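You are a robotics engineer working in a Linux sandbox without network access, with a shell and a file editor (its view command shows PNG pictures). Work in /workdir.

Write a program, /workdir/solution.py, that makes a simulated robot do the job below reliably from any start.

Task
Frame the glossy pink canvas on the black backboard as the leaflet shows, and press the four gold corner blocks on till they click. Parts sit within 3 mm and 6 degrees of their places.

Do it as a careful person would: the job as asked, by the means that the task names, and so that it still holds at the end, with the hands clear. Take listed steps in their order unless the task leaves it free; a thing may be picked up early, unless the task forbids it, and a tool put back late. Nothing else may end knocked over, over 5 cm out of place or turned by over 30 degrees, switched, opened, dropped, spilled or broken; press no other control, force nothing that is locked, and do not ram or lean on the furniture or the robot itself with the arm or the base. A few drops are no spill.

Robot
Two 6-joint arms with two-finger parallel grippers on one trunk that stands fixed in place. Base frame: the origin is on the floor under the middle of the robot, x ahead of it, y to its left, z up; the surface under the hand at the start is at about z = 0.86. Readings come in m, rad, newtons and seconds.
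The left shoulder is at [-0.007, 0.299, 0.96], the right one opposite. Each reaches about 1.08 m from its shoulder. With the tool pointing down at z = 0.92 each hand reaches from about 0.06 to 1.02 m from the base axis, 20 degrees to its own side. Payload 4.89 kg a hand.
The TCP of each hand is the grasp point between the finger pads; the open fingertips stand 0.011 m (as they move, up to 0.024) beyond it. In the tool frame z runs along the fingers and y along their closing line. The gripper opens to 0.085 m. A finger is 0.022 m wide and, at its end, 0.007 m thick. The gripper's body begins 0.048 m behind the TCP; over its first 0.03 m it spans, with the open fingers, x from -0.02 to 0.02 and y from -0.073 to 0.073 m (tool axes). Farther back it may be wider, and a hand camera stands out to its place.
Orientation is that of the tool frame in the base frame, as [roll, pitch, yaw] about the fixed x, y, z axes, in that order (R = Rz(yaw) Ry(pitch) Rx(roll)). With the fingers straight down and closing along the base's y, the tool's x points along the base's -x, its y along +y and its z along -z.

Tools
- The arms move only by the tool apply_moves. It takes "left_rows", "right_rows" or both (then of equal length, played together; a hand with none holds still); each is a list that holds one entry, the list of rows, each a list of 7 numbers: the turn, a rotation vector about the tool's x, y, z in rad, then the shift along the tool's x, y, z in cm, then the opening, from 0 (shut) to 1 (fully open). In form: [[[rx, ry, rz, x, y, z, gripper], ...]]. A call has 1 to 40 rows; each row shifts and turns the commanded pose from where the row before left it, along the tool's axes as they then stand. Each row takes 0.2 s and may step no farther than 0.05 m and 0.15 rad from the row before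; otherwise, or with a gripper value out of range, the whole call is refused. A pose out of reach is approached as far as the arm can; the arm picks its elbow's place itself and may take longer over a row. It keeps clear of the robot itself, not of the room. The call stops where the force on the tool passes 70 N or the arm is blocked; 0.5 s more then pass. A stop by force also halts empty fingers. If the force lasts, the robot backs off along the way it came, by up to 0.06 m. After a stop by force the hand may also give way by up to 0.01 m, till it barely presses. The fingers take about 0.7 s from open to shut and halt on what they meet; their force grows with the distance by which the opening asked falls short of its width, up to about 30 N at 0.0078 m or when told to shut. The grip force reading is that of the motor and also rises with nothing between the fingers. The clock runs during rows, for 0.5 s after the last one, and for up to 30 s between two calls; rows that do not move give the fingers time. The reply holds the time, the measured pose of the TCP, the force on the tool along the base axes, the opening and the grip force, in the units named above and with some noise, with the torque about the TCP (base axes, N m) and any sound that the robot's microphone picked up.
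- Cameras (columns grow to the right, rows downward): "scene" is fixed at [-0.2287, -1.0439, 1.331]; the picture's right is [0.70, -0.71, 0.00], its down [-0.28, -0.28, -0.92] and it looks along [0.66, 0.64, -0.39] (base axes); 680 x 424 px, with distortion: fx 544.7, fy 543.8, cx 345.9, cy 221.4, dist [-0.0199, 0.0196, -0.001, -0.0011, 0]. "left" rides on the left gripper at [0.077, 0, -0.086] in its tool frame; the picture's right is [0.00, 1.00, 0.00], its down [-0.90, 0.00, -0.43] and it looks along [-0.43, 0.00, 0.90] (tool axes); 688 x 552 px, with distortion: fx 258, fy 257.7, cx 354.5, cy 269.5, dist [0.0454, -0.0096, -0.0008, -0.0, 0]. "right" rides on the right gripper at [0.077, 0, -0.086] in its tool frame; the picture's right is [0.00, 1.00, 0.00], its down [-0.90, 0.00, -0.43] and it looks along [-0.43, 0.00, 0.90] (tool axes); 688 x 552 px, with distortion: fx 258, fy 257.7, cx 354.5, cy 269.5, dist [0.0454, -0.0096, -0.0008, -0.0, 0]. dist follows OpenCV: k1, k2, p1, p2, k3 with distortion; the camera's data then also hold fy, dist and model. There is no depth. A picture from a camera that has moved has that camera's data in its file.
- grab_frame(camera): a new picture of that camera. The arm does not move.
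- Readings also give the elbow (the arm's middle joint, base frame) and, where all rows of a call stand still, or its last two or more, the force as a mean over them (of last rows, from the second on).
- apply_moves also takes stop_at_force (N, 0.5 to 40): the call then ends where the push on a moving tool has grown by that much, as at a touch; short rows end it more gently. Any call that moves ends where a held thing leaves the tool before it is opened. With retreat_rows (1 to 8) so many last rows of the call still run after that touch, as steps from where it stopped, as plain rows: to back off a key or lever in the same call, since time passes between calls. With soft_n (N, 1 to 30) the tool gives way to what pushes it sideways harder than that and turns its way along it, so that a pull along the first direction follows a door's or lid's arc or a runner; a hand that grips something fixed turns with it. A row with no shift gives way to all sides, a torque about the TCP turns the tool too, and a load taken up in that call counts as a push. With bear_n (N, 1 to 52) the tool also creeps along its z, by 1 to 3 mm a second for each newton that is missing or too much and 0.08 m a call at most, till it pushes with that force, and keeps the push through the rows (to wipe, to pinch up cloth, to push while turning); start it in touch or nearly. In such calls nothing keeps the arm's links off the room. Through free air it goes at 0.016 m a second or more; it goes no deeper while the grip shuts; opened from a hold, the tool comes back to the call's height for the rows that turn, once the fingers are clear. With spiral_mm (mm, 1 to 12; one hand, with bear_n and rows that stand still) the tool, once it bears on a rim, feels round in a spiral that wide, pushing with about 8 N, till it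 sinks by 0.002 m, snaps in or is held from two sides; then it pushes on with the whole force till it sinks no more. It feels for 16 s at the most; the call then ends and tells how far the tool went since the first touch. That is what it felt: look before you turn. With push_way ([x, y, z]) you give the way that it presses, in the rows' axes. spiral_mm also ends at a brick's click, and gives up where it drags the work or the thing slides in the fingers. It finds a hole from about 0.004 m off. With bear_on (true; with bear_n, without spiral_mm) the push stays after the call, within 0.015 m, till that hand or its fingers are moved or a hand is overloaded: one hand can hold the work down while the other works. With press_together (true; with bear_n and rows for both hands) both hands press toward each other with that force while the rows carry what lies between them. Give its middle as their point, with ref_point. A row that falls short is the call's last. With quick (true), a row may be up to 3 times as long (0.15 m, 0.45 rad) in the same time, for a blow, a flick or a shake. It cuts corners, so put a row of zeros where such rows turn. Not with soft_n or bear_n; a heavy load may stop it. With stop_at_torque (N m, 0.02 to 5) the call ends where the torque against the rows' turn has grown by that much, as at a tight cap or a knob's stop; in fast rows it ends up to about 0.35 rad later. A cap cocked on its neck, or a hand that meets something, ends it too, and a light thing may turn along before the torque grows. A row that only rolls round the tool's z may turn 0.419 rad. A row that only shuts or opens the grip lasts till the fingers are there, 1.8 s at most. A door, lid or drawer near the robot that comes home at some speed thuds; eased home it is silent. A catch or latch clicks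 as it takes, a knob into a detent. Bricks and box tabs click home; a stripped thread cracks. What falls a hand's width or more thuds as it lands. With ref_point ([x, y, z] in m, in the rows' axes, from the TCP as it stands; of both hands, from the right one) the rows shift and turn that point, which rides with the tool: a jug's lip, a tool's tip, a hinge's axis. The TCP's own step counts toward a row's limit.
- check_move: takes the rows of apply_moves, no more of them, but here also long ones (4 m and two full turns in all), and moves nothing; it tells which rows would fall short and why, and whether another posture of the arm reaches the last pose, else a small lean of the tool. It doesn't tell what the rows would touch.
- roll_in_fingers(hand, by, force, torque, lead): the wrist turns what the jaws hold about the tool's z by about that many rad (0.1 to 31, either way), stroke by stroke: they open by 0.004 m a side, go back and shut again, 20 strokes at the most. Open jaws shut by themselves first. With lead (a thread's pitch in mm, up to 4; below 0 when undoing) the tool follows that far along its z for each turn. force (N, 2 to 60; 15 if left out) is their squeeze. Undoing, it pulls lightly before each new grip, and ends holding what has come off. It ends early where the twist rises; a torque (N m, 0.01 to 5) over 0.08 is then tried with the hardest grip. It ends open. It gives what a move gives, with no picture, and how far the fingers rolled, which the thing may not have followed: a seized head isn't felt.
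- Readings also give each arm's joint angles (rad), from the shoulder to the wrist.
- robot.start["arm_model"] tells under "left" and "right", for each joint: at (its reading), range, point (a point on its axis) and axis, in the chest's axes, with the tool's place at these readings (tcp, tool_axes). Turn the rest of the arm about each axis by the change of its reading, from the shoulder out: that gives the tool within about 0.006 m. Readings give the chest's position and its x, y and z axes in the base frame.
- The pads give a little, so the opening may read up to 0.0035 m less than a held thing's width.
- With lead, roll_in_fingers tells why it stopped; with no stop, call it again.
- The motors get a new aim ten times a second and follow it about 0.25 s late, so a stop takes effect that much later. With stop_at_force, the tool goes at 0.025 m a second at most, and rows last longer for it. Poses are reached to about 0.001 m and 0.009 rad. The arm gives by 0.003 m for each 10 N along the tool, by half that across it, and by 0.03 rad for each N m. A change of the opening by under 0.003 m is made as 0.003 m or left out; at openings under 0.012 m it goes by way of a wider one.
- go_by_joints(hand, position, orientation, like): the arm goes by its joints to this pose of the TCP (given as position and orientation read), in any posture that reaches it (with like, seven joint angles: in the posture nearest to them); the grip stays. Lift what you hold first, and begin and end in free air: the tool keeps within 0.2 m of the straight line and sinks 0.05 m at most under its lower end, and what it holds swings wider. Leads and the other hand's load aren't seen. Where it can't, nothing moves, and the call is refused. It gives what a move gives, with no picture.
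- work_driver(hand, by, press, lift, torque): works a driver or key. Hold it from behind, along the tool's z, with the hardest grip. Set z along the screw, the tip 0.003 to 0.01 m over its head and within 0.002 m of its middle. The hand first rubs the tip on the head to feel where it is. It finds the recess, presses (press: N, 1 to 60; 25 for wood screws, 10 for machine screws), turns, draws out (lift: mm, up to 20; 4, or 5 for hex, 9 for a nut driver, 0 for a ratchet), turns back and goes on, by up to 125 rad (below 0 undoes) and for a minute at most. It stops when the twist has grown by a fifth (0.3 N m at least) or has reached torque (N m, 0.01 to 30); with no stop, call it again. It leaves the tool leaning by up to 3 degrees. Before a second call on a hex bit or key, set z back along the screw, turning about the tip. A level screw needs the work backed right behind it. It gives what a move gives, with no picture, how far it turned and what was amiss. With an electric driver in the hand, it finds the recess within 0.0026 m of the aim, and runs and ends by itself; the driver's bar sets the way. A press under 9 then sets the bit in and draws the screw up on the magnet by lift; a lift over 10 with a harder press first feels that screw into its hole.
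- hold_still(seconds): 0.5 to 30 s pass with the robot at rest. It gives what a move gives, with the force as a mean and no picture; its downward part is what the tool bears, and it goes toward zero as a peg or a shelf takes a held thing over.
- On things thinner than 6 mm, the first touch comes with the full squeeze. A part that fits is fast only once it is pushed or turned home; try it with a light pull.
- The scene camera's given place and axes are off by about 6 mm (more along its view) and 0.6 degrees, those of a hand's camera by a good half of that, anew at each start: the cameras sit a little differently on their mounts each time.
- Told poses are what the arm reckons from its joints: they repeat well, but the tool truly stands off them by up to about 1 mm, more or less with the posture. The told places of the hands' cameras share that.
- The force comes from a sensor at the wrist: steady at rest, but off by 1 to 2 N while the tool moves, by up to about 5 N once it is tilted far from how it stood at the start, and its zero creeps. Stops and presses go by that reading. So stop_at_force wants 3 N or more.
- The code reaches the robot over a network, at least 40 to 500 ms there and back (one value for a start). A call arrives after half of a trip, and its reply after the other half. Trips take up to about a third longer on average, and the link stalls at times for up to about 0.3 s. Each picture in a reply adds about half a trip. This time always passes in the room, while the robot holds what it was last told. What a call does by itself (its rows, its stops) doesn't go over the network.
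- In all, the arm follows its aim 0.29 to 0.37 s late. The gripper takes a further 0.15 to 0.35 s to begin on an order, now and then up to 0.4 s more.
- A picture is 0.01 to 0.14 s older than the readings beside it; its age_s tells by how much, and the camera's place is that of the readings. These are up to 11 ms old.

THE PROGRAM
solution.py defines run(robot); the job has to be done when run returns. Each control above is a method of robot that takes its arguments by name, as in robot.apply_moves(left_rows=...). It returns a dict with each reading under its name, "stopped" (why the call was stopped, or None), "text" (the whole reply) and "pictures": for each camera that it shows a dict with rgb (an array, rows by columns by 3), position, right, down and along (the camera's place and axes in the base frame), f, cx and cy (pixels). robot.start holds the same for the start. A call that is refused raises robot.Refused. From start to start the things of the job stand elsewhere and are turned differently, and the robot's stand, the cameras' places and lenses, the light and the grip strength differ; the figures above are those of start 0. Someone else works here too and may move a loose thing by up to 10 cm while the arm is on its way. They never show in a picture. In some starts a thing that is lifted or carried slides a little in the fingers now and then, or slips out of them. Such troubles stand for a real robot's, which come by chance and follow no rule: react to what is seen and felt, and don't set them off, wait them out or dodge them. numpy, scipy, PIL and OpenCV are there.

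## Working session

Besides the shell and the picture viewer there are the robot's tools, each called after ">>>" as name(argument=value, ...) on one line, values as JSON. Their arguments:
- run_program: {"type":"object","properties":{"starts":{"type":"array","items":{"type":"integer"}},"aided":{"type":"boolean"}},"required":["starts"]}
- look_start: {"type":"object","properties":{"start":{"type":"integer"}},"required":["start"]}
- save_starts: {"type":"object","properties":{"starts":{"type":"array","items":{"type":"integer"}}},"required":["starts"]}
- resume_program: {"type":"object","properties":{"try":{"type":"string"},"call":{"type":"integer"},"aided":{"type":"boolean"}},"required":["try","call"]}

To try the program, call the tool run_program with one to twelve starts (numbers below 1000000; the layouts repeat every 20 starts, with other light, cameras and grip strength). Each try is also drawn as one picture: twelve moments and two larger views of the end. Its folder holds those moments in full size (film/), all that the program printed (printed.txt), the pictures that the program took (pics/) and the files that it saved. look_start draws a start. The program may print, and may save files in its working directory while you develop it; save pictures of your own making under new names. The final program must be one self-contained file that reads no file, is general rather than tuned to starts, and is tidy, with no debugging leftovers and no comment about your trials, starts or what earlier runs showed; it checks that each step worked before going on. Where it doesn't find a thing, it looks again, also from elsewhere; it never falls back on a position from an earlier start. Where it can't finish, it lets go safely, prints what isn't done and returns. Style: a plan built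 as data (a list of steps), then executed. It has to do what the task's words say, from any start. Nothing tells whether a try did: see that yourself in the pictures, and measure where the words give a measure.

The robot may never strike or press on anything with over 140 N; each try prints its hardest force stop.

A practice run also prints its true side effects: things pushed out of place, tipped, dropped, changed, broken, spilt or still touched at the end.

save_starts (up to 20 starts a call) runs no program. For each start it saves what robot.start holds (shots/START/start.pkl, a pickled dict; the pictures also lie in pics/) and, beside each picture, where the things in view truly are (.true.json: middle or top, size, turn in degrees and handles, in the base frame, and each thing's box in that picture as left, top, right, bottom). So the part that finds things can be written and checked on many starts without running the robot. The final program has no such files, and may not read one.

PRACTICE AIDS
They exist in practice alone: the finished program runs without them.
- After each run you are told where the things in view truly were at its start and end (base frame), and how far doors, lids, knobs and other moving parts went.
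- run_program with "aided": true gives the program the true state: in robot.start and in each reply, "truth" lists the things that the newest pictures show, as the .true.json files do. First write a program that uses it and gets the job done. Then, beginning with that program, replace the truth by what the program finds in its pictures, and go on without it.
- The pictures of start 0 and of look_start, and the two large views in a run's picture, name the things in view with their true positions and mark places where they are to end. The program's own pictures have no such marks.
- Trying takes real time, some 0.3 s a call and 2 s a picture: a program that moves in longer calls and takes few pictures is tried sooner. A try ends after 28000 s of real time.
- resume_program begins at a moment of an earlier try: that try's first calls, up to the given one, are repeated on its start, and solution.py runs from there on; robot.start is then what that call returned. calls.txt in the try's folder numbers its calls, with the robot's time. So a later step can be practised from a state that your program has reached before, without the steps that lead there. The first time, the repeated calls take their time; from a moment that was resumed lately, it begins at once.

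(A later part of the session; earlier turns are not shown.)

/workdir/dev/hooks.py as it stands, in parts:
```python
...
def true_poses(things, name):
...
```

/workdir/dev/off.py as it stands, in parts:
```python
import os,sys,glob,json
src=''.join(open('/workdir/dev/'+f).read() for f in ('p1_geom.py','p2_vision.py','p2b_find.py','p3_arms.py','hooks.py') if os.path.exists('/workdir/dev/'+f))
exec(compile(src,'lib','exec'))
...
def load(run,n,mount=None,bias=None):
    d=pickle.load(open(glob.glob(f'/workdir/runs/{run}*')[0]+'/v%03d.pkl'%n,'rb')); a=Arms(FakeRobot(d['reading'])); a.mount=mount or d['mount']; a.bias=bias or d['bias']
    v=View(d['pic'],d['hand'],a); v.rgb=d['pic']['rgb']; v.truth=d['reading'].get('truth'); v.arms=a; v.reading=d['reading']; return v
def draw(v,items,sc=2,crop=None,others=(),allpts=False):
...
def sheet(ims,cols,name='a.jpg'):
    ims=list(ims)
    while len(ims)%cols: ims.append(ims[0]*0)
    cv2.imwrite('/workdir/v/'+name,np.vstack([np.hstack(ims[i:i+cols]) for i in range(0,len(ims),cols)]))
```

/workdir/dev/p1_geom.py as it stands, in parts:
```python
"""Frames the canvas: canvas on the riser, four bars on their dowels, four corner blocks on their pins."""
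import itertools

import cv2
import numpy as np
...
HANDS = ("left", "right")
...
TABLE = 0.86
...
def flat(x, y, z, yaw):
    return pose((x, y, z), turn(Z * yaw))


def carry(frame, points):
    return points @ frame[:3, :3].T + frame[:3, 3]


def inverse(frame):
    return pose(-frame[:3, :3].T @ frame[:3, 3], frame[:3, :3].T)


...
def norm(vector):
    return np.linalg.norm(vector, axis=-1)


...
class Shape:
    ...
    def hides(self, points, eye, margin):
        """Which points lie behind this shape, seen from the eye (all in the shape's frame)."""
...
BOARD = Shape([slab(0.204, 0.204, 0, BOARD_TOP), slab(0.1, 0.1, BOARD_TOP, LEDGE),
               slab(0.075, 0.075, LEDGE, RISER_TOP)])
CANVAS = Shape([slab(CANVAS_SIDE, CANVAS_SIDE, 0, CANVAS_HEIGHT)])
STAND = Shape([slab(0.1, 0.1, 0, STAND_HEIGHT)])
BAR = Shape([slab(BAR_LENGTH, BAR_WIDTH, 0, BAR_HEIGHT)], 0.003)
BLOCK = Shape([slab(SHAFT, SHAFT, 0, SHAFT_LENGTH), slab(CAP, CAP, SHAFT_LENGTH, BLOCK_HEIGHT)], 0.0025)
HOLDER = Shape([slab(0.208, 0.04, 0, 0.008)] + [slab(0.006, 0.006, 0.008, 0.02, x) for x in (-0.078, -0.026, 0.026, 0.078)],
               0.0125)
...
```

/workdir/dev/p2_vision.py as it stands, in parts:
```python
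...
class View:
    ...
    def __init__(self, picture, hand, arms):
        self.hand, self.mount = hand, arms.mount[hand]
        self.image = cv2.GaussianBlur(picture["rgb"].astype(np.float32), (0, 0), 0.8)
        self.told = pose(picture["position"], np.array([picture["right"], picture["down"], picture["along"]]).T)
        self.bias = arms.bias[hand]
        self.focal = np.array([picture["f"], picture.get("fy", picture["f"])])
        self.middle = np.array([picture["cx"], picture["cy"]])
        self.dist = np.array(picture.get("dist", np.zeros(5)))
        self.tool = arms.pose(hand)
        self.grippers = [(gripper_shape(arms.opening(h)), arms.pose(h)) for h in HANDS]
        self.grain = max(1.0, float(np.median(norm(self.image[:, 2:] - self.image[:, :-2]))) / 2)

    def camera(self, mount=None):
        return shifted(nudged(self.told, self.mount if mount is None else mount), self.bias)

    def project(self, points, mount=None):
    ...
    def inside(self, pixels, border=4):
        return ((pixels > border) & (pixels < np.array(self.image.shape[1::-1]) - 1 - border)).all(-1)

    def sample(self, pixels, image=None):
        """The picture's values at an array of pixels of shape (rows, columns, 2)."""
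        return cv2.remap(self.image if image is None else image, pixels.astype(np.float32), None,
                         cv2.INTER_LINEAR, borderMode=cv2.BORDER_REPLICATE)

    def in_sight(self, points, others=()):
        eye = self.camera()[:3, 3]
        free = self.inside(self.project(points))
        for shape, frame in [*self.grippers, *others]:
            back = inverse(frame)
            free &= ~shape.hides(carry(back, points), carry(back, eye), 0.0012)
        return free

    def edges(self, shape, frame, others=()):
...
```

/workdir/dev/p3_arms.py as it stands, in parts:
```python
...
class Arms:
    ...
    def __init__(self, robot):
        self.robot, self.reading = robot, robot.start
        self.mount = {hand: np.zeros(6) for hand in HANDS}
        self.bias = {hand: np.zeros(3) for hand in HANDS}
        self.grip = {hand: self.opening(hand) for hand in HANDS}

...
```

View /workdir/v/a.jpg

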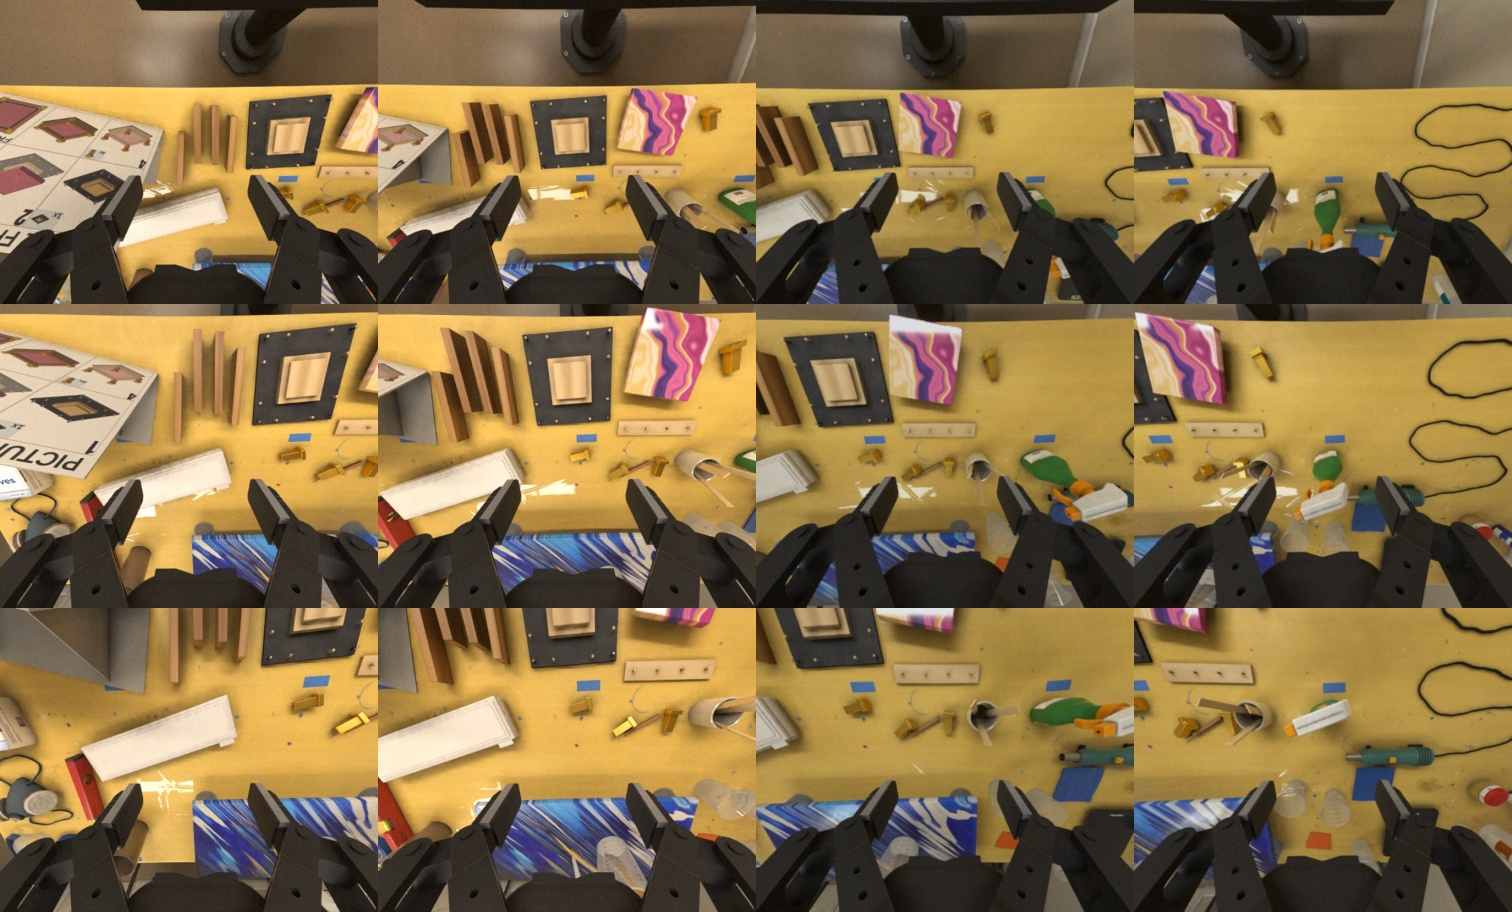

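```bash
cd /workdir
cat >> dev/off.py <<'E'
def loadrun(run,ns=range(1,13),last=19):
    l=load(run,last); return [load(run,n,l.arms.mount,l.arms.bias) for n in ns]
def truth_of(views):
    out=[]
    for v in views:
        for t in v.truth or []:
            if not any(u['name']==t['name'] and norm(np.array(u['centre'])-t['centre'])<.004 for u in out): out.append(t)
    return out
E
cat > dev/m4.py <<'E'
exec(open('/workdir/dev/off.py').read())
rng=np.random.default_rng(0)
S={}
for st in (6,8,13,3,11,17):
    vs=loadrun('009_start%d'%st); tr=truth_of(vs)
    for v in vs:
        im=v.image; reg=im[100:280,100:600].reshape(-1,3); m=(reg[:,0]>1.6*reg[:,2])&(reg[:,1]>.72*reg[:,0])&(reg[:,0]>100); tab=np.median(reg[m],0)
        if st in(6,8) and v in vs[:2]: print(tab)
        def add(k,P):
            P=P[v.in_sight(P)]
            if len(P): c=v.sample(v.project(P)[None])[0]; S.setdefault(k,[]).append(np.log((c+4)/(tab+4)))
        U=lambda a,b,c,d,z:np.c_[rng.uniform(a,b,60),rng.uniform(c,d,60),np.full(60,z)]
        for T in true_poses(tr,'frame bar'): add('bar',carry(T,U(-.07,.07,-.005,.005,.046)))
        for T in true_poses(tr,'glossy pink canvas'): add('canvas',carry(T,U(-.07,.07,-.07,.07,.018))); add('table',carry(T,U(-.01,.01,-.01,.01,0))*[1,1,0]+[0,0.17,.86])
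        for T in true_poses(tr,'frame backboard'): add('board',carry(T,U(-.07,.07,.075,.085,.009))); add('riser',carry(T,U(-.03,.03,-.03,.03,.033)))
        for T in true_poses(tr,'corner block holder'): add('holder',carry(T,U(-.09,.09,-.012,.012,.008)))
        for T in true_poses(tr,'corner block'): add('block',carry(T,np.c_[rng.uniform(-.006,.006,(60,2)),rng.uniform(.005,.05,60)]))
for k,c in S.items():
    c=np.concatenate(c); f=np.c_[c[:,0],c[:,1]-c[:,0],c[:,2]-c[:,0]]
    print(k,len(c)); print(np.round(np.percentile(f,[3,15,50,85,97],axis=0).T,2))
E
python3 dev/m4.py
```

```text
[199.6027 164.5259  79.5799]
[217.9336 171.348   87.9507]
[218.4663 169.1254  79.1151]
[230.1986 184.5378  90.3599]
bar 8147
[[-0.31 -0.24 -0.12  0.    0.17]
 [-0.19 -0.15 -0.09 -0.06 -0.04]
 [-0.33 -0.07  0.11  0.24  0.3 ]]
canvas 1918
[[-0.79 -0.26  0.01  0.11  0.31]
 [-0.71 -0.49 -0.16  0.11  0.2 ]
 [ 0.12  0.31  0.53  0.86  1.13]]
table 1802
[[-0.48 -0.18  0.03  0.08  0.34]
 [-0.24 -0.08  0.01  0.08  0.12]
 [-2.   -0.42  0.02  0.13  0.21]]
board 2897
[[-1.27 -1.2  -1.11 -1.01 -0.89]
 [ 0.05  0.09  0.15  0.17  0.18]
 [ 0.34  0.64  0.78  0.83  0.85]]
riser 2779
[[-0.06 -0.    0.04  0.13  0.34]
 [-0.03  0.    0.04  0.08  0.13]
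 [ 0.02  0.26  0.36  0.45  0.51]]
holder 3115
[[-0.34 -0.1   0.01  0.07  0.18]
 [-0.06  0.    0.03  0.05  0.07]
 [-0.15  0.25  0.37  0.43  0.48]]
block 10791
[[-0.56 -0.39 -0.22  0.03  0.21]
 [-0.27 -0.18 -0.08 -0.02  0.17]
 [-1.89 -0.87 -0.48 -0.15  0.38]]
```

```bash
cd /workdir; cat > dev/m5.py <<'E'
exec(open('/workdir/dev/off.py').read())
def prep(v):
    h,w=v.image.shape[:2]
    px=np.stack(np.meshgrid(np.arange(1.5,w,4),np.arange(1.5,h,4)),-1)
    rays=np.concatenate([(px-v.middle)/v.focal,np.ones((*px.shape[:2],1))],-1).reshape(-1,3)
    cam=v.camera(); P=carry(cam,rays*.25); free=np.ones(len(P),bool)
    for s,T in v.grippers:
        b=inverse(T); free&=~s.hides(carry(b,P),carry(b,cam[:3,3]),.002)
    v.open=cv2.resize(free.reshape(px.shape[:2]).astype(np.float32),(w,h))
    L=np.log(v.image+4); t=np.stack([L[...,0],L[...,1]-L[...,0],L[...,2]-L[...,0]],-1)
    m=(v.open>.99)&(t[...,2]<-.55)&(t[...,1]>-.35)&(v.image[...,0]>90)
    v.tones=t-np.median(t[m],0)
def layer(vs,z,res=.002):
    xs=np.arange(.2,.9,res); ys=np.arange(-.62,.62,res); P=np.stack([*np.meshgrid(xs,ys,indexing='ij'),np.full((len(xs),len(ys)),z)],-1)
    E=0;W=0;C=0;RGB=0;G=0
    for v in vs:
        px=v.project(P); d=v.camera()[:3,3]-P; w=v.sample(px,v.open)*v.inside(px)*(d[...,2]/norm(d))**3
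        t=v.sample(px,v.tones); gx,gy=np.gradient(t*np.array([1,1.5,.6],np.float32),axis=(0,1)); g=gx+1j*gy
        e=(g*g).sum(-1)/((abs(g)**2).sum(-1)+.05**2)
        E=E+w*e; W=W+w; C=C+w[...,None]*t; RGB=RGB+w[...,None]*v.sample(px)
        G=G+w*np.clip(-(t[...,2]-.7*np.minimum(t[...,0],0)*0)/.4,0,1)
    W=W+.05; return E/W,C/W[...,None],RGB/W[...,None],G/W
for st in sys.argv[1:]:
    vs=loadrun('009_start'+st); t=time.time(); [prep(v) for v in vs]; print(time.time()-t)
    ims=[]
    for z in (.88,.906):
        t=time.time(); E,C,RGB,G=layer(vs,z); print(time.time()-t)
        ims+=[RGB[::-1,::-1,::-1].astype(np.uint8),cv2.cvtColor(np.stack([np.angle(E)%(2*np.pi)*90/np.pi,abs(E)*0+200,abs(E)*255],-1).astype(np.uint8),cv2.COLOR_HSV2BGR)[::-1,::-1]]
        if z==.88: ims+=[np.repeat((G*255).astype(np.uint8)[::-1,::-1,None],3,2),cv2.resize(np.clip(vs[3].image*(.3+.7*vs[3].open[...,None])+60*(1-vs[3].open[...,None])*[0,0,1],0,255).astype(np.uint8)[...,::-1],G.shape[::-1])]
    sheet(ims,2)
E
python3 dev/m5.py 6
```

```text
0.613649845123291
0.41316699981689453
0.4051859378814697
```

View /workdir/v/a.jpg

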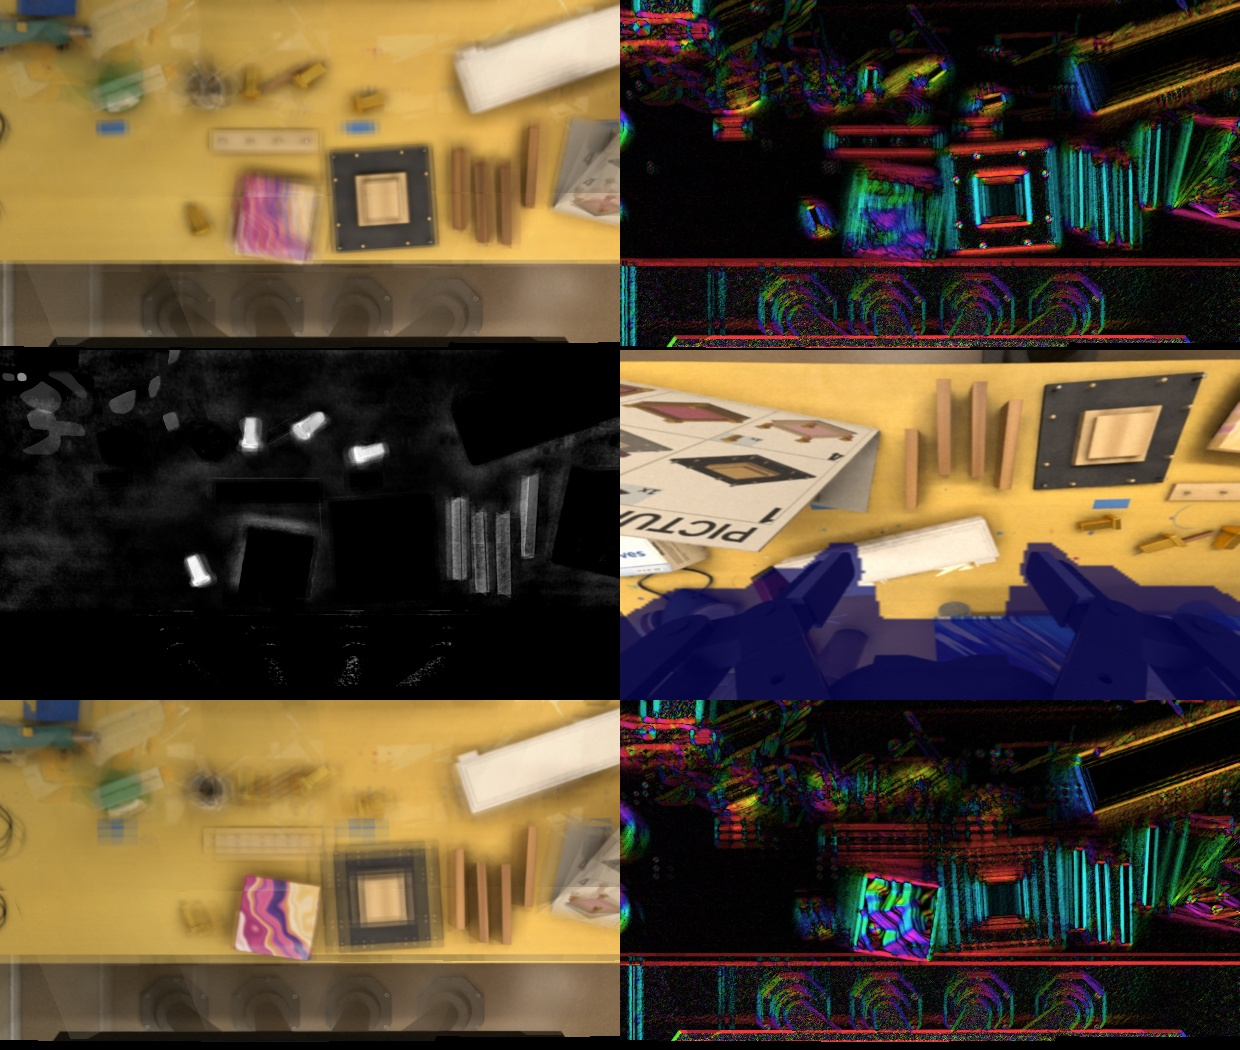

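```bash
cd /workdir; cat > dev/m6.py <<'E'
exec(open('/workdir/dev/m5.py').read().split('for st in sys')[0])
def carve(vs,known,res=.006):
    ax=[np.arange(.2,.92,res),np.arange(-.66,.66,res),np.arange(.895,1.16,res)]
    P=np.stack(np.meshgrid(*ax,indexing='ij'),-1).astype(np.float32); sh=P.shape[:3]; P=P.reshape(sh[0],-1,3)
    seen=0;full=0
    for v in vs:
        t=v.tones; f=((t[...,2]>.15)|(abs(t[...,1])>.08)|(t[...,0]<-.8)).astype(np.uint8)
        for s,T in known:
            for b in s.boxes:
                c=carry(T,np.array(list(itertools.product(*(b+[[-.004],[.004]]).T))))
                if carry(inverse(v.camera()),c)[:,2].min()>.02: cv2.fillConvexPoly(f,cv2.convexHull(v.project(c).astype(np.int32)),0)
        f=cv2.morphologyEx(f,cv2.MORPH_OPEN,np.ones((2,2))); f=cv2.dilate(f,np.ones((7,7))); v.f=f
        px=v.project(P); w=(v.sample(px,v.open)>.99)&v.inside(px)
        seen=seen+w; full=full+w*v.sample(px,f.astype(np.float32))
    occ=((full>=.8*seen)).reshape(sh); seen=seen.reshape(sh)
    occ&=seen>=2
    lab,n=ndimage.label(occ); keep=np.unique(lab[:,:,0]); occ=np.isin(lab,keep[keep>0])
    return (occ*ax[2]).max(2),ax
ims=[]
for st in sys.argv[1:]:
    vs=loadrun('009_start'+st,range(1,19)); [prep(v) for v in vs]; tr=truth_of(vs)
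    known=[(s,T) for s,n in((BAR,'frame bar'),(BLOCK,'corner block'),(CANVAS,'glossy pink canvas'),(STAND,'painting block'),(BOARD,'frame backboard')) for T in true_poses(tr,n)]
    t=time.time(); H,ax=carve(vs,known); print(time.time()-t)
    im=cv2.applyColorMap(np.clip((H-.86)/.3*255,0,255).astype(np.uint8),cv2.COLORMAP_JET); im[H==0]=255
    im=cv2.resize(im,None,fx=3,fy=3,interpolation=cv2.INTER_NEAREST)
    for s,T in known:
        for p in carry(T,s.points): cv2.circle(im,(int((p[1]+.663)/.002),int((p[0]-.197)/.002)),0,(0,0,0),-1)
    for t in tr:
        if t['name'] in('stick pot','alcohol spray bottle'): cv2.circle(im,(int((t['centre'][1]+.663)/.002),int((t['centre'][0]-.197)/.002)),17,(0,0,0),1)
    ims.append(im[::-1,::-1])
sheet(ims,2)
E
python3 dev/m6.py 6 8 13 3 11 17
```

```text
1.390571117401123
1.2986907958984375
1.2616775035858154
1.347928524017334
1.3432977199554443
1.3213727474212646
```

View /workdir/v/a.jpg

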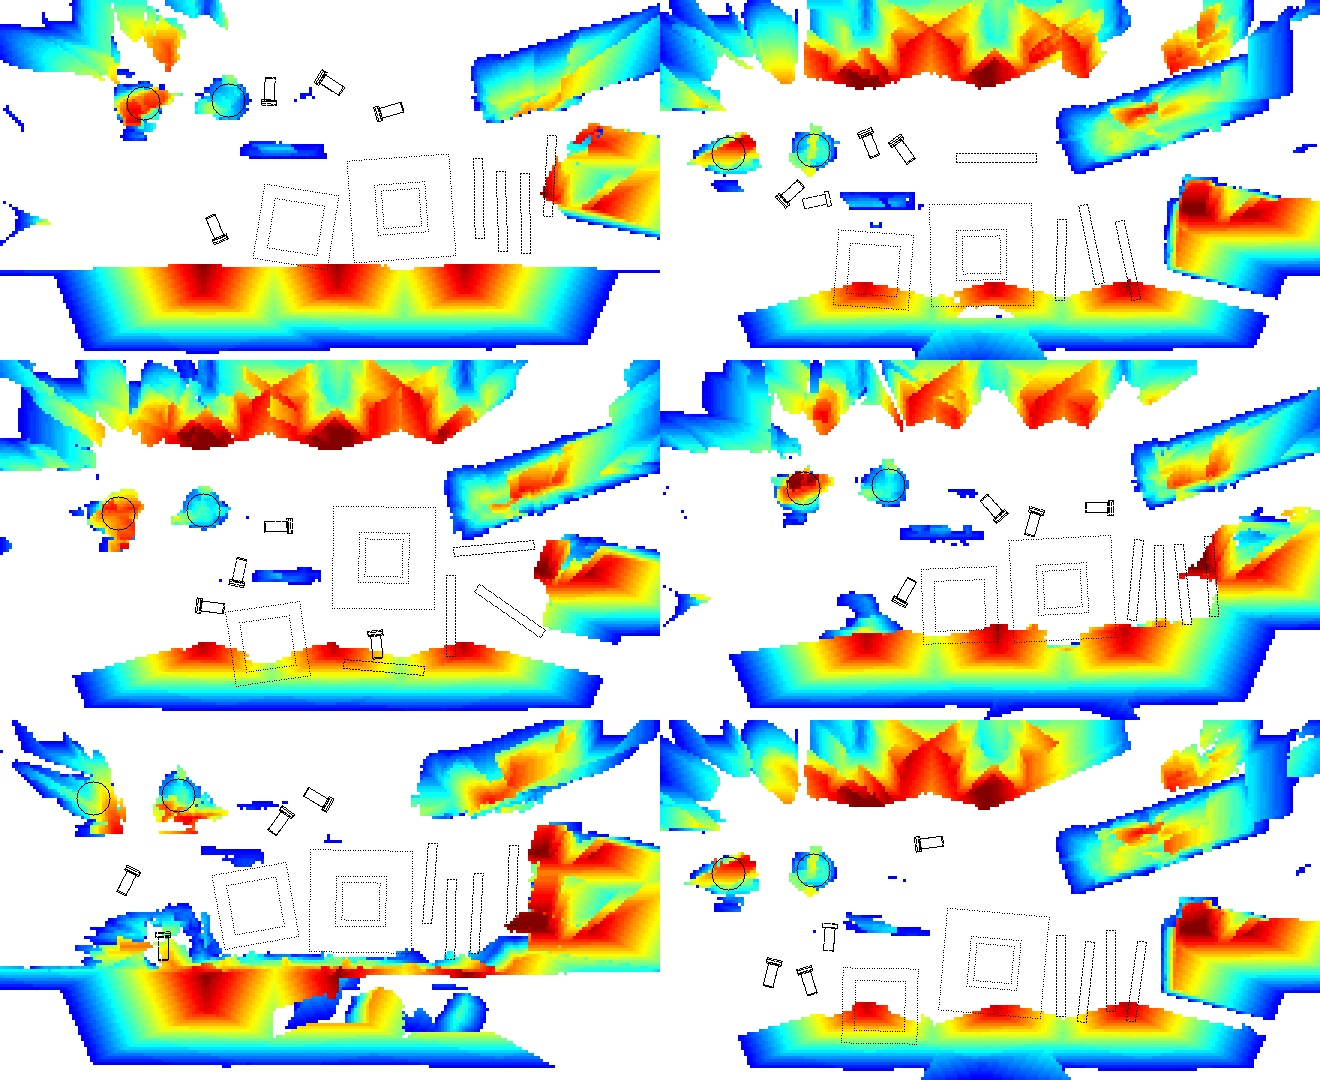

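```bash
cd /workdir; cat > dev/m7.py <<'E'
exec(open('/workdir/dev/off.py').read())
ims=[]
for st in (6,3,11,13):
    vs=loadrun('009_start%d'%st); tr=truth_of(vs)
    for t in tr:
        if t['name'] in('framing leaflet',) or st==6 and t['name'] in ('stick pot','alcohol spray bottle','brush case'): print(st,{k:t[k] for k in t if k!='box'})
    print([t['centre'][:2] for t in tr if t['name']=='frame bar'])
    if st in(3,11): ims+=[draw(vs[1],[],1),draw(vs[3],[],1)]
sheet(ims,2)
d=pickle.load(open('shots/0/start.pkl','rb'))
for h in HANDS:
    m=d['arm_model'][h]; print(h,{k:v for k,v in m.items() if k!='joints'} if 'joints' in m else m)
    for j in m.get('joints',[]): print(j)
E
python3 dev/m7.py
```

```text
6 {'name': 'stick pot', 'centre': [0.715, 0.2, 0.895], 'size': [0.068, 0.066, 0.07], 'yaw': 90.0, 'tilt': 0, 'foot_top_z': [0.86, 0.93]}
6 {'name': 'alcohol spray bottle', 'centre': [0.71, 0.37, 0.972], 'size': [0.099, 0.052, 0.225], 'yaw': 110.0, 'tilt': 0, 'foot_top_z': [0.86, 1.085]}
[[0.52, -0.301], [0.494, -0.347], [0.49, -0.394], [0.565, -0.443]]
[[0.477, -0.294], [0.465, -0.343], [0.468, -0.389], [0.484, -0.446]]
11 {'name': 'framing leaflet', 'centre': [0.567, -0.628, 0.993], 'size': [0.42, 0.193, 0.265], 'yaw': -105.0, 'tilt': 0, 'foot_top_z': [0.86, 1.125]}
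[[0.59, -0.203], [0.518, -0.245], [0.53, -0.296], [0.586, -0.368]]
[[0.405, -0.245], [0.54, -0.331], [0.415, -0.363], [0.302, -0.111]]
left {'at': [0.50423, 0.12898, 0.0, 1.38474, 1.51407, 1.56975, 0.50527], 'range': [[-2.96706, 2.96706], [-1.65806, 1.95477], [0.0, 0.0], [0.03491, 2.86234], [-1.15192, 4.76475], [-2.96706, 2.96706], [-3.05433, 3.05433]], 'point': [[0.06, 0.42, 0.0], [-0.0067, 0.2992, 0.0], [-0.0067, 0.2992, 0.0], [0.1045, 0.3875, 0.4215], [0.4472, 0.1984, 0.4438], [0.3858, 0.0872, 0.4438], [0.4734, 0.0388, 0.3439]], 'axis': [[0.0, 0.0, -1.0], [0.4831, 0.8756, 0.0], [0.0, 0.0, 0.0], [0.4831, 0.8756, 0.0], [-0.4831, -0.8756, 0.0], [0.8756, -0.4831, 0.0004], [0.0001, 0.0011, 1.0]], 'slides': [False, False, False, False, False, False, False], 'tcp': [0.4733, 0.0386, 0.2018], 'tool_axes': [[-1.0, -0.0012, 0.0001], [-0.0012, 1.0, -0.0011], [-0.0001, -0.0011, -1.0]]}
right {'at': [-0.40614, -0.24208, 0.0, 1.75894, 1.51547, 1.5701, -0.40631], 'range': [[-2.96706, 2.96706], [-1.65806, 1.95477], [0.0, 0.0], [0.03491, 2.86234], [-1.15192, 4.76475], [-2.96706, 2.96706], [-3.05433, 3.05433]], 'point': [[0.06, -0.42, 0.0], [0.1145, -0.2932, 0.0], [0.1145, -0.2932, 0.0], [-0.0309, -0.3733, 0.4126], [0.3287, -0.5279, 0.4337], [0.3789, -0.4113, 0.4337], [0.4707, -0.4507, 0.3336]], 'axis': [[0.0, 0.0, 1.0], [0.395, 0.9187, 0.0], [0.0, 0.0, 0.0], [0.395, 0.9187, 0.0], [-0.395, -0.9187, 0.0], [-0.9187, 0.395, 0.0014], [-0.001, 0.0011, -1.0]], 'slides': [False, False, False, False, False, False, False], 'tcp': [0.4705, -0.4505, 0.1915], 'tool_axes': [[-1.0, -0.0003, 0.001], [-0.0003, 1.0, 0.0011], [-0.001, 0.0011, -1.0]]}
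```

View /workdir/v/a.jpg

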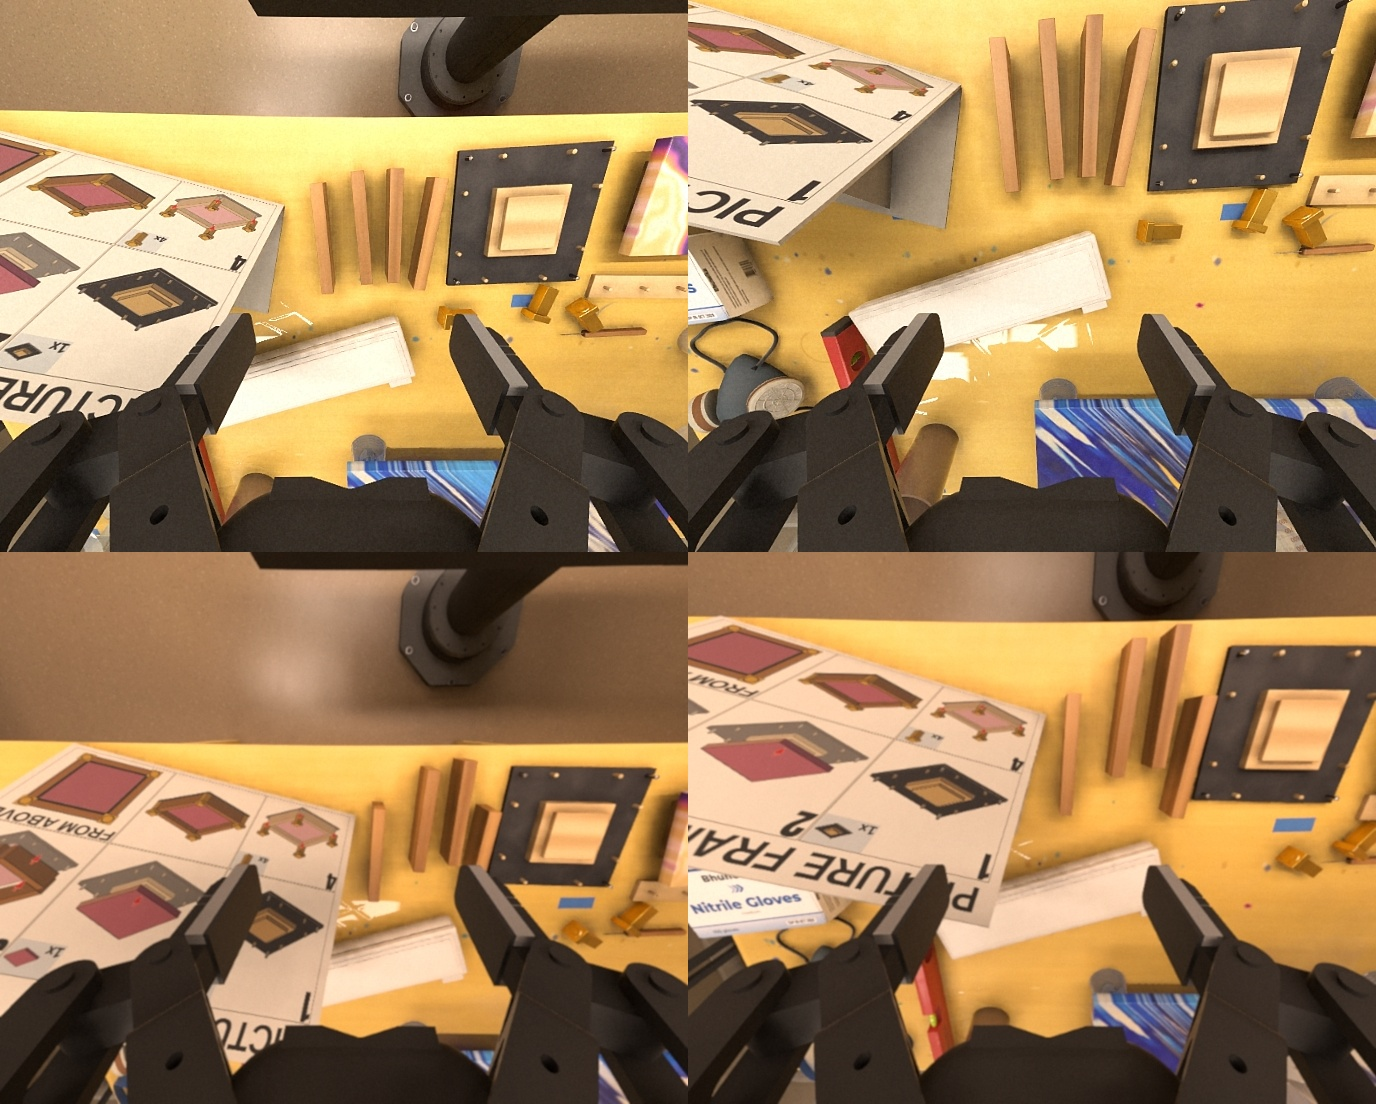

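```bash
cd /workdir/dev
python3 - <<'E'
s=open('p2_vision.py').read()
s=s.replace('''        self.hand, self.mount = hand, arms.mount[hand]
''','''        self.hand, self.mount, self.table_tone = hand, arms.mount[hand], arms.table_tone[hand]
''')
s=s.replace('''    def camera(self, mount=None):''','''    def tones(self):
        """Brightness, green over red and blue over red, as logarithms and against the table's."""
        logs = np.log(self.image + 4)
        logs[..., 1:] -= logs[..., :1]
        return logs - self.table_tone

    @cached_property
    def unblocked(self):
        """Which pixels look past the grippers."""
        rows, columns = self.image.shape[:2]
        pixels = np.stack(np.meshgrid(np.arange(1.5, columns, 4), np.arange(1.5, rows, 4)), -1)
        rays = np.dstack([(pixels - self.middle) / self.focal, np.ones(pixels.shape[:2])]).reshape(-1, 3)
        free = self.unhidden(carry(self.camera(), rays * 0.25), margin=0.002)
        return cv2.resize(free.reshape(pixels.shape[:2]).astype(np.float32), (columns, rows))

    def camera(self, mount=None):''')
s=s.replace('''    def in_sight(self, points, others=()):
        eye = self.camera()[:3, 3]
        free = self.inside(self.project(points))
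        for shape, frame in [*self.grippers, *others]:
            back = inverse(frame)
            free &= ~shape.hides(carry(back, points), carry(back, eye), 0.0012)
        return free
''','''    def unhidden(self, points, others=(), margin=0.0012):
        eye, free = self.camera()[:3, 3], np.ones(len(points), bool)
        for shape, frame in [*self.grippers, *others]:
            back = inverse(frame)
            free &= ~shape.hides(carry(back, points), carry(back, eye), margin)
        return free

    def in_sight(self, points, others=()):
        return self.inside(self.project(points)) & self.unhidden(points, others)
''')
open('p2_vision.py','w').write(s)
s=open('p1_geom.py').read()
s=s.replace('import itertools\n','import itertools\nfrom functools import cached_property\n')
open('p1_geom.py','w').write(s)
s=open('p3_arms.py').read()
s=s.replace('''        self.grip = {''','''        self.table_tone = {hand: np.zeros(3, np.float32) for hand in HANDS}
        self.grip = {''')
open('p3_arms.py','w').write(s)
E
cat > p2b_find.py <<'E'


# ---------------------------------------------------------------- finding things

WORKTOP = np.array([[0.2, -0.66], [0.92, 0.66]])
CELL = 0.002


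def ramp(value, low, high):
    return np.clip((value - low) / (high - low), 0, 1)


def gold(tones):
    return ramp(tones[..., 2], -0.05, -0.4)


def brown(tones):
    return ramp(tones[..., 1], -0.02, -0.08) * ramp(tones[..., 2], 0.6, 0.4)


def pink(tones):
    return ramp(tones[..., 2], 0.15, 0.4) * ramp(tones[..., 0], -0.9, -0.6)


def black(tones):
    return ramp(tones[..., 0], -0.4, -0.8)


def pale(tones):
    return ramp(tones[..., 2], 0.1, 0.3) * ramp(tones[..., 2], 0.7, 0.55) * ramp(tones[..., 0], -0.6, -0.3)


def grid(area, step, *heights):
    axes = [np.arange(low, high, step) for low, high in np.transpose(area)]
    return np.stack(np.meshgrid(*axes, *heights, indexing="ij"), -1).astype(np.float32)


def learn_table_tone(views):
    """Takes the commonest colour on the worktop as the table's, for the camera of these views."""
    points = grid(((0.45, -0.5), (0.75, 0.5)), 0.005, [TABLE]).reshape(1, -1, 3)
    tones = np.concatenate([view.sample(view.project(points), view.tones())[0, view.in_sight(points[0])]
                            for view in views])
    alike = norm((tones[:, None, 1:] - tones[::50, 1:]) / (0.03, 0.1)) < 1
    views[0].table_tone += np.median(tones[alike[:, alike.sum(0).argmax()]], 0)


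def plan_view(views, area, height, tint):
    """The pictures laid over each other on a level plane: the edges by their direction, and the tint."""
    points = grid(area, CELL, [height])[:, :, 0]
    total, weights = 0, 0.05
    for view in views:
        pixels, sight = view.project(points), view.camera()[:3, 3] - points
        weight = view.sample(pixels, view.unblocked) * view.inside(pixels) * (sight[..., 2] / norm(sight)) ** 3
        tones = view.sample(pixels, view.tones())
        slope = np.gradient(tones, axis=0) + 1j * np.gradient(tones, axis=1)
        slope *= (1, 1.5, 0.6)
        edge = (slope ** 2).sum(-1) / ((abs(slope) ** 2).sum(-1) + 0.05 ** 2)
        total, weights = total + weight[..., None] * np.dstack([edge.real, edge.imag, tint(tones)]), weights + weight
    return (total / weights[..., None]).astype(np.float32)


def stencil(shape, rest, level, yaw):
    """What a plan view shows of the shape's section just under that level."""
    half = round(norm(carry(rest, shape.points)[:, :2]).max() / CELL) + 6
    points = grid(np.outer((-half, half + 0.5), (CELL, CELL)), CELL, [level - 0.004])[:, :, 0]
    local = carry(inverse(flat(0, 0, 0, yaw) @ rest), points.reshape(-1, 3))
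    inside = (shape.distance(local) < 0).reshape(points.shape[:2]).astype(np.float32)
    soft = cv2.GaussianBlur(inside, (0, 0), 0.8)
    edge = (np.gradient(soft, axis=0) + 1j * np.gradient(soft, axis=1)) ** 2
    rim = cv2.dilate(inside, np.ones((9, 9))) - inside
    edge /= abs(edge).sum()
    return np.dstack([edge.real, edge.imag, inside / inside.sum() - 0.7 * rim / rim.sum()]).astype(np.float32)


def spot(views, shape, tint, rest, level, period, count, area=WORKTOP):
    """The likeliest poses of a shape that rests on the table as given, with their scores."""
    plan = plan_view(views, area, TABLE + level, tint)
    yaws = np.arange(0, period - 1e-6, period / round(period * np.abs(shape.boxes).max() / 0.005))
    scores = []
    for yaw in yaws:
        kernel = stencil(shape, rest, level, yaw)
        border = [len(kernel) // 2] * 4
        scores.append(cv2.matchTemplate(cv2.copyMakeBorder(plan, *border, cv2.BORDER_CONSTANT), kernel, cv2.TM_CCORR))
    best, which = np.max(scores, 0), np.argmax(scores, 0)
    peaks = np.argwhere(best == ndimage.maximum_filter(best, 15))
    peaks = sorted(map(tuple, peaks), key=lambda peak: -best[peak])[:count]
    return [(flat(*(area[0] + np.array(peak) * CELL), TABLE, yaws[which[peak]]) @ rest, best[peak]) for peak in peaks]


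class Clutter:
    """Whatever stands tall on the table: the space through which the pictures show neither table nor parts."""
    STEP, FOOT = 0.006, TABLE + 0.045

    def __init__(self, views, known):
        voxels = grid(WORKTOP, self.STEP, np.arange(self.FOOT, TABLE + 0.3, self.STEP))
        points = voxels.reshape(len(voxels), -1, 3)
        floor = plan_view(views, WORKTOP, TABLE, lambda tones: ramp(abs(tones[..., 2]), 0.4, 0.3))[..., 2]
        front = WORKTOP[0, 0] + CELL * np.argmax(floor.mean(1) > 0.25) + 0.03
        seen = filled = 0
        for view in views:
            eye, pixels = view.camera()[:3, 3], view.project(points)
            landing = eye[0] + (points[..., 0] - eye[0]) * (eye[2] - TABLE) / np.maximum(eye[2] - points[..., 2], 1e-3)
            sees = (view.sample(pixels, view.unblocked) > 0.99) & view.inside(pixels) & (landing > front)
            seen, filled = seen + sees, filled + sees * view.sample(pixels, self.foreign(view, known))
        labels = ndimage.label(((filled >= 0.8 * seen) & (seen >= 2)).reshape(voxels.shape[:3]))[0]
        self.standing = np.isin(labels, labels[..., 0]) & (labels > 0)
        self.room = ndimage.distance_transform_edt(~self.standing) * self.STEP

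    @staticmethod
    def foreign(view, known):
        tones = view.tones()
        tabletop = (abs(tones) < (0.8, 0.16, 0.42)).all(-1)
        around = ndimage.median_filter((tones * tabletop[..., None])[::10, ::10], (11, 11, 1))
        against = tones - cv2.resize(around, tones.shape[1::-1])
        mask = (tones[..., 0] < -0.8) | (abs(against[..., 1]) > 0.07) | (against[..., 2] > 0.13)
        mask = cv2.morphologyEx(mask.astype(np.uint8), cv2.MORPH_OPEN, np.ones((2, 2)))
        for shape, frame in known:
            for box in shape.boxes + [[-0.004], [0.004]]:
                corners = carry(frame, np.array(list(itertools.product(*box.T))))
                cv2.fillConvexPoly(mask, cv2.convexHull(view.project(corners).astype(np.int32)), 0)
        return cv2.dilate(mask, np.ones((7, 7))).astype(np.float32)

    def distance(self, points):
        cells = (points - (*WORKTOP[0], self.FOOT)) / self.STEP
        within = np.clip(cells, 0, np.array(self.room.shape) - 1)
        return np.hypot(ndimage.map_coordinates(self.room, within.T, order=1), norm(cells - within) * self.STEP)
E
cat >> off.py <<'E'
def loadrun(run,ns=range(1,13),last=19):
    l=load(run,last); vs=[load(run,n,l.arms.mount,l.arms.bias) for n in ns]
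    for v in vs: v.table_tone=l.arms.table_tone[v.hand]
    for h in HANDS: learn_table_tone([v for v in vs[:12] if v.hand==h])
    return vs
E
cat > m6.py <<'E'
exec(open('/workdir/dev/off.py').read())
ims=[]
for st in sys.argv[1:]:
    vs=loadrun('009_start'+st,range(1,19)); tr=truth_of(vs)
    known=[(s,T) for s,n in((BAR,'frame bar'),(BLOCK,'corner block'),(CANVAS,'glossy pink canvas'),(STAND,'painting block'),(BOARD,'frame backboard'),(HOLDER,'corner block holder')) for T in true_poses(tr,n)]
    t=time.time(); C=Clutter(vs,known); print(time.time()-t,vs[0].table_tone,vs[1].table_tone)
    H=(C.standing*(C.FOOT+C.STEP*np.arange(C.standing.shape[2]))).max(2)
    im=cv2.applyColorMap(np.clip((H-.86)/.3*255,0,255).astype(np.uint8),cv2.COLORMAP_JET); im[H==0]=255
    im=cv2.resize(im,None,fx=3,fy=3,interpolation=cv2.INTER_NEAREST)
    for s,T in known:
        for p in carry(T,s.points): cv2.circle(im,(int((p[1]+.663)/.002),int((p[0]-.197)/.002)),0,(0,0,0),-1)
    for t in tr:
        if t['name'] in('stick pot','alcohol spray bottle'): cv2.circle(im,(int((t['centre'][1]+.663)/.002),int((t['centre'][0]-.197)/.002)),17,(0,0,0),1)
    ims.append(im[::-1,::-1])
sheet(ims,2)
E
cd ..; python3 dev/m6.py 6 8 13 3 11 17
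```

```text
3.2331628799438477 [ 5.2488 -0.1937 -0.9058] [ 5.4358 -0.2457 -0.9867]
3.26220965385437 [ 5.3309 -0.2642 -1.032 ] [ 5.3757 -0.2275 -0.9671]
3.218790292739868 [ 5.247  -0.2017 -0.9815] [ 5.2682 -0.1998 -0.9632]
3.1683712005615234 [ 5.3711 -0.2192 -0.9075] [ 5.5147 -0.2514 -0.9822]
3.143308162689209 [ 5.4744 -0.2236 -0.9491] [ 5.4315 -0.3413 -1.1336]
3.1573033332824707 [ 5.4423 -0.2163 -0.9327] [ 5.3908 -0.2099 -0.9635]
```

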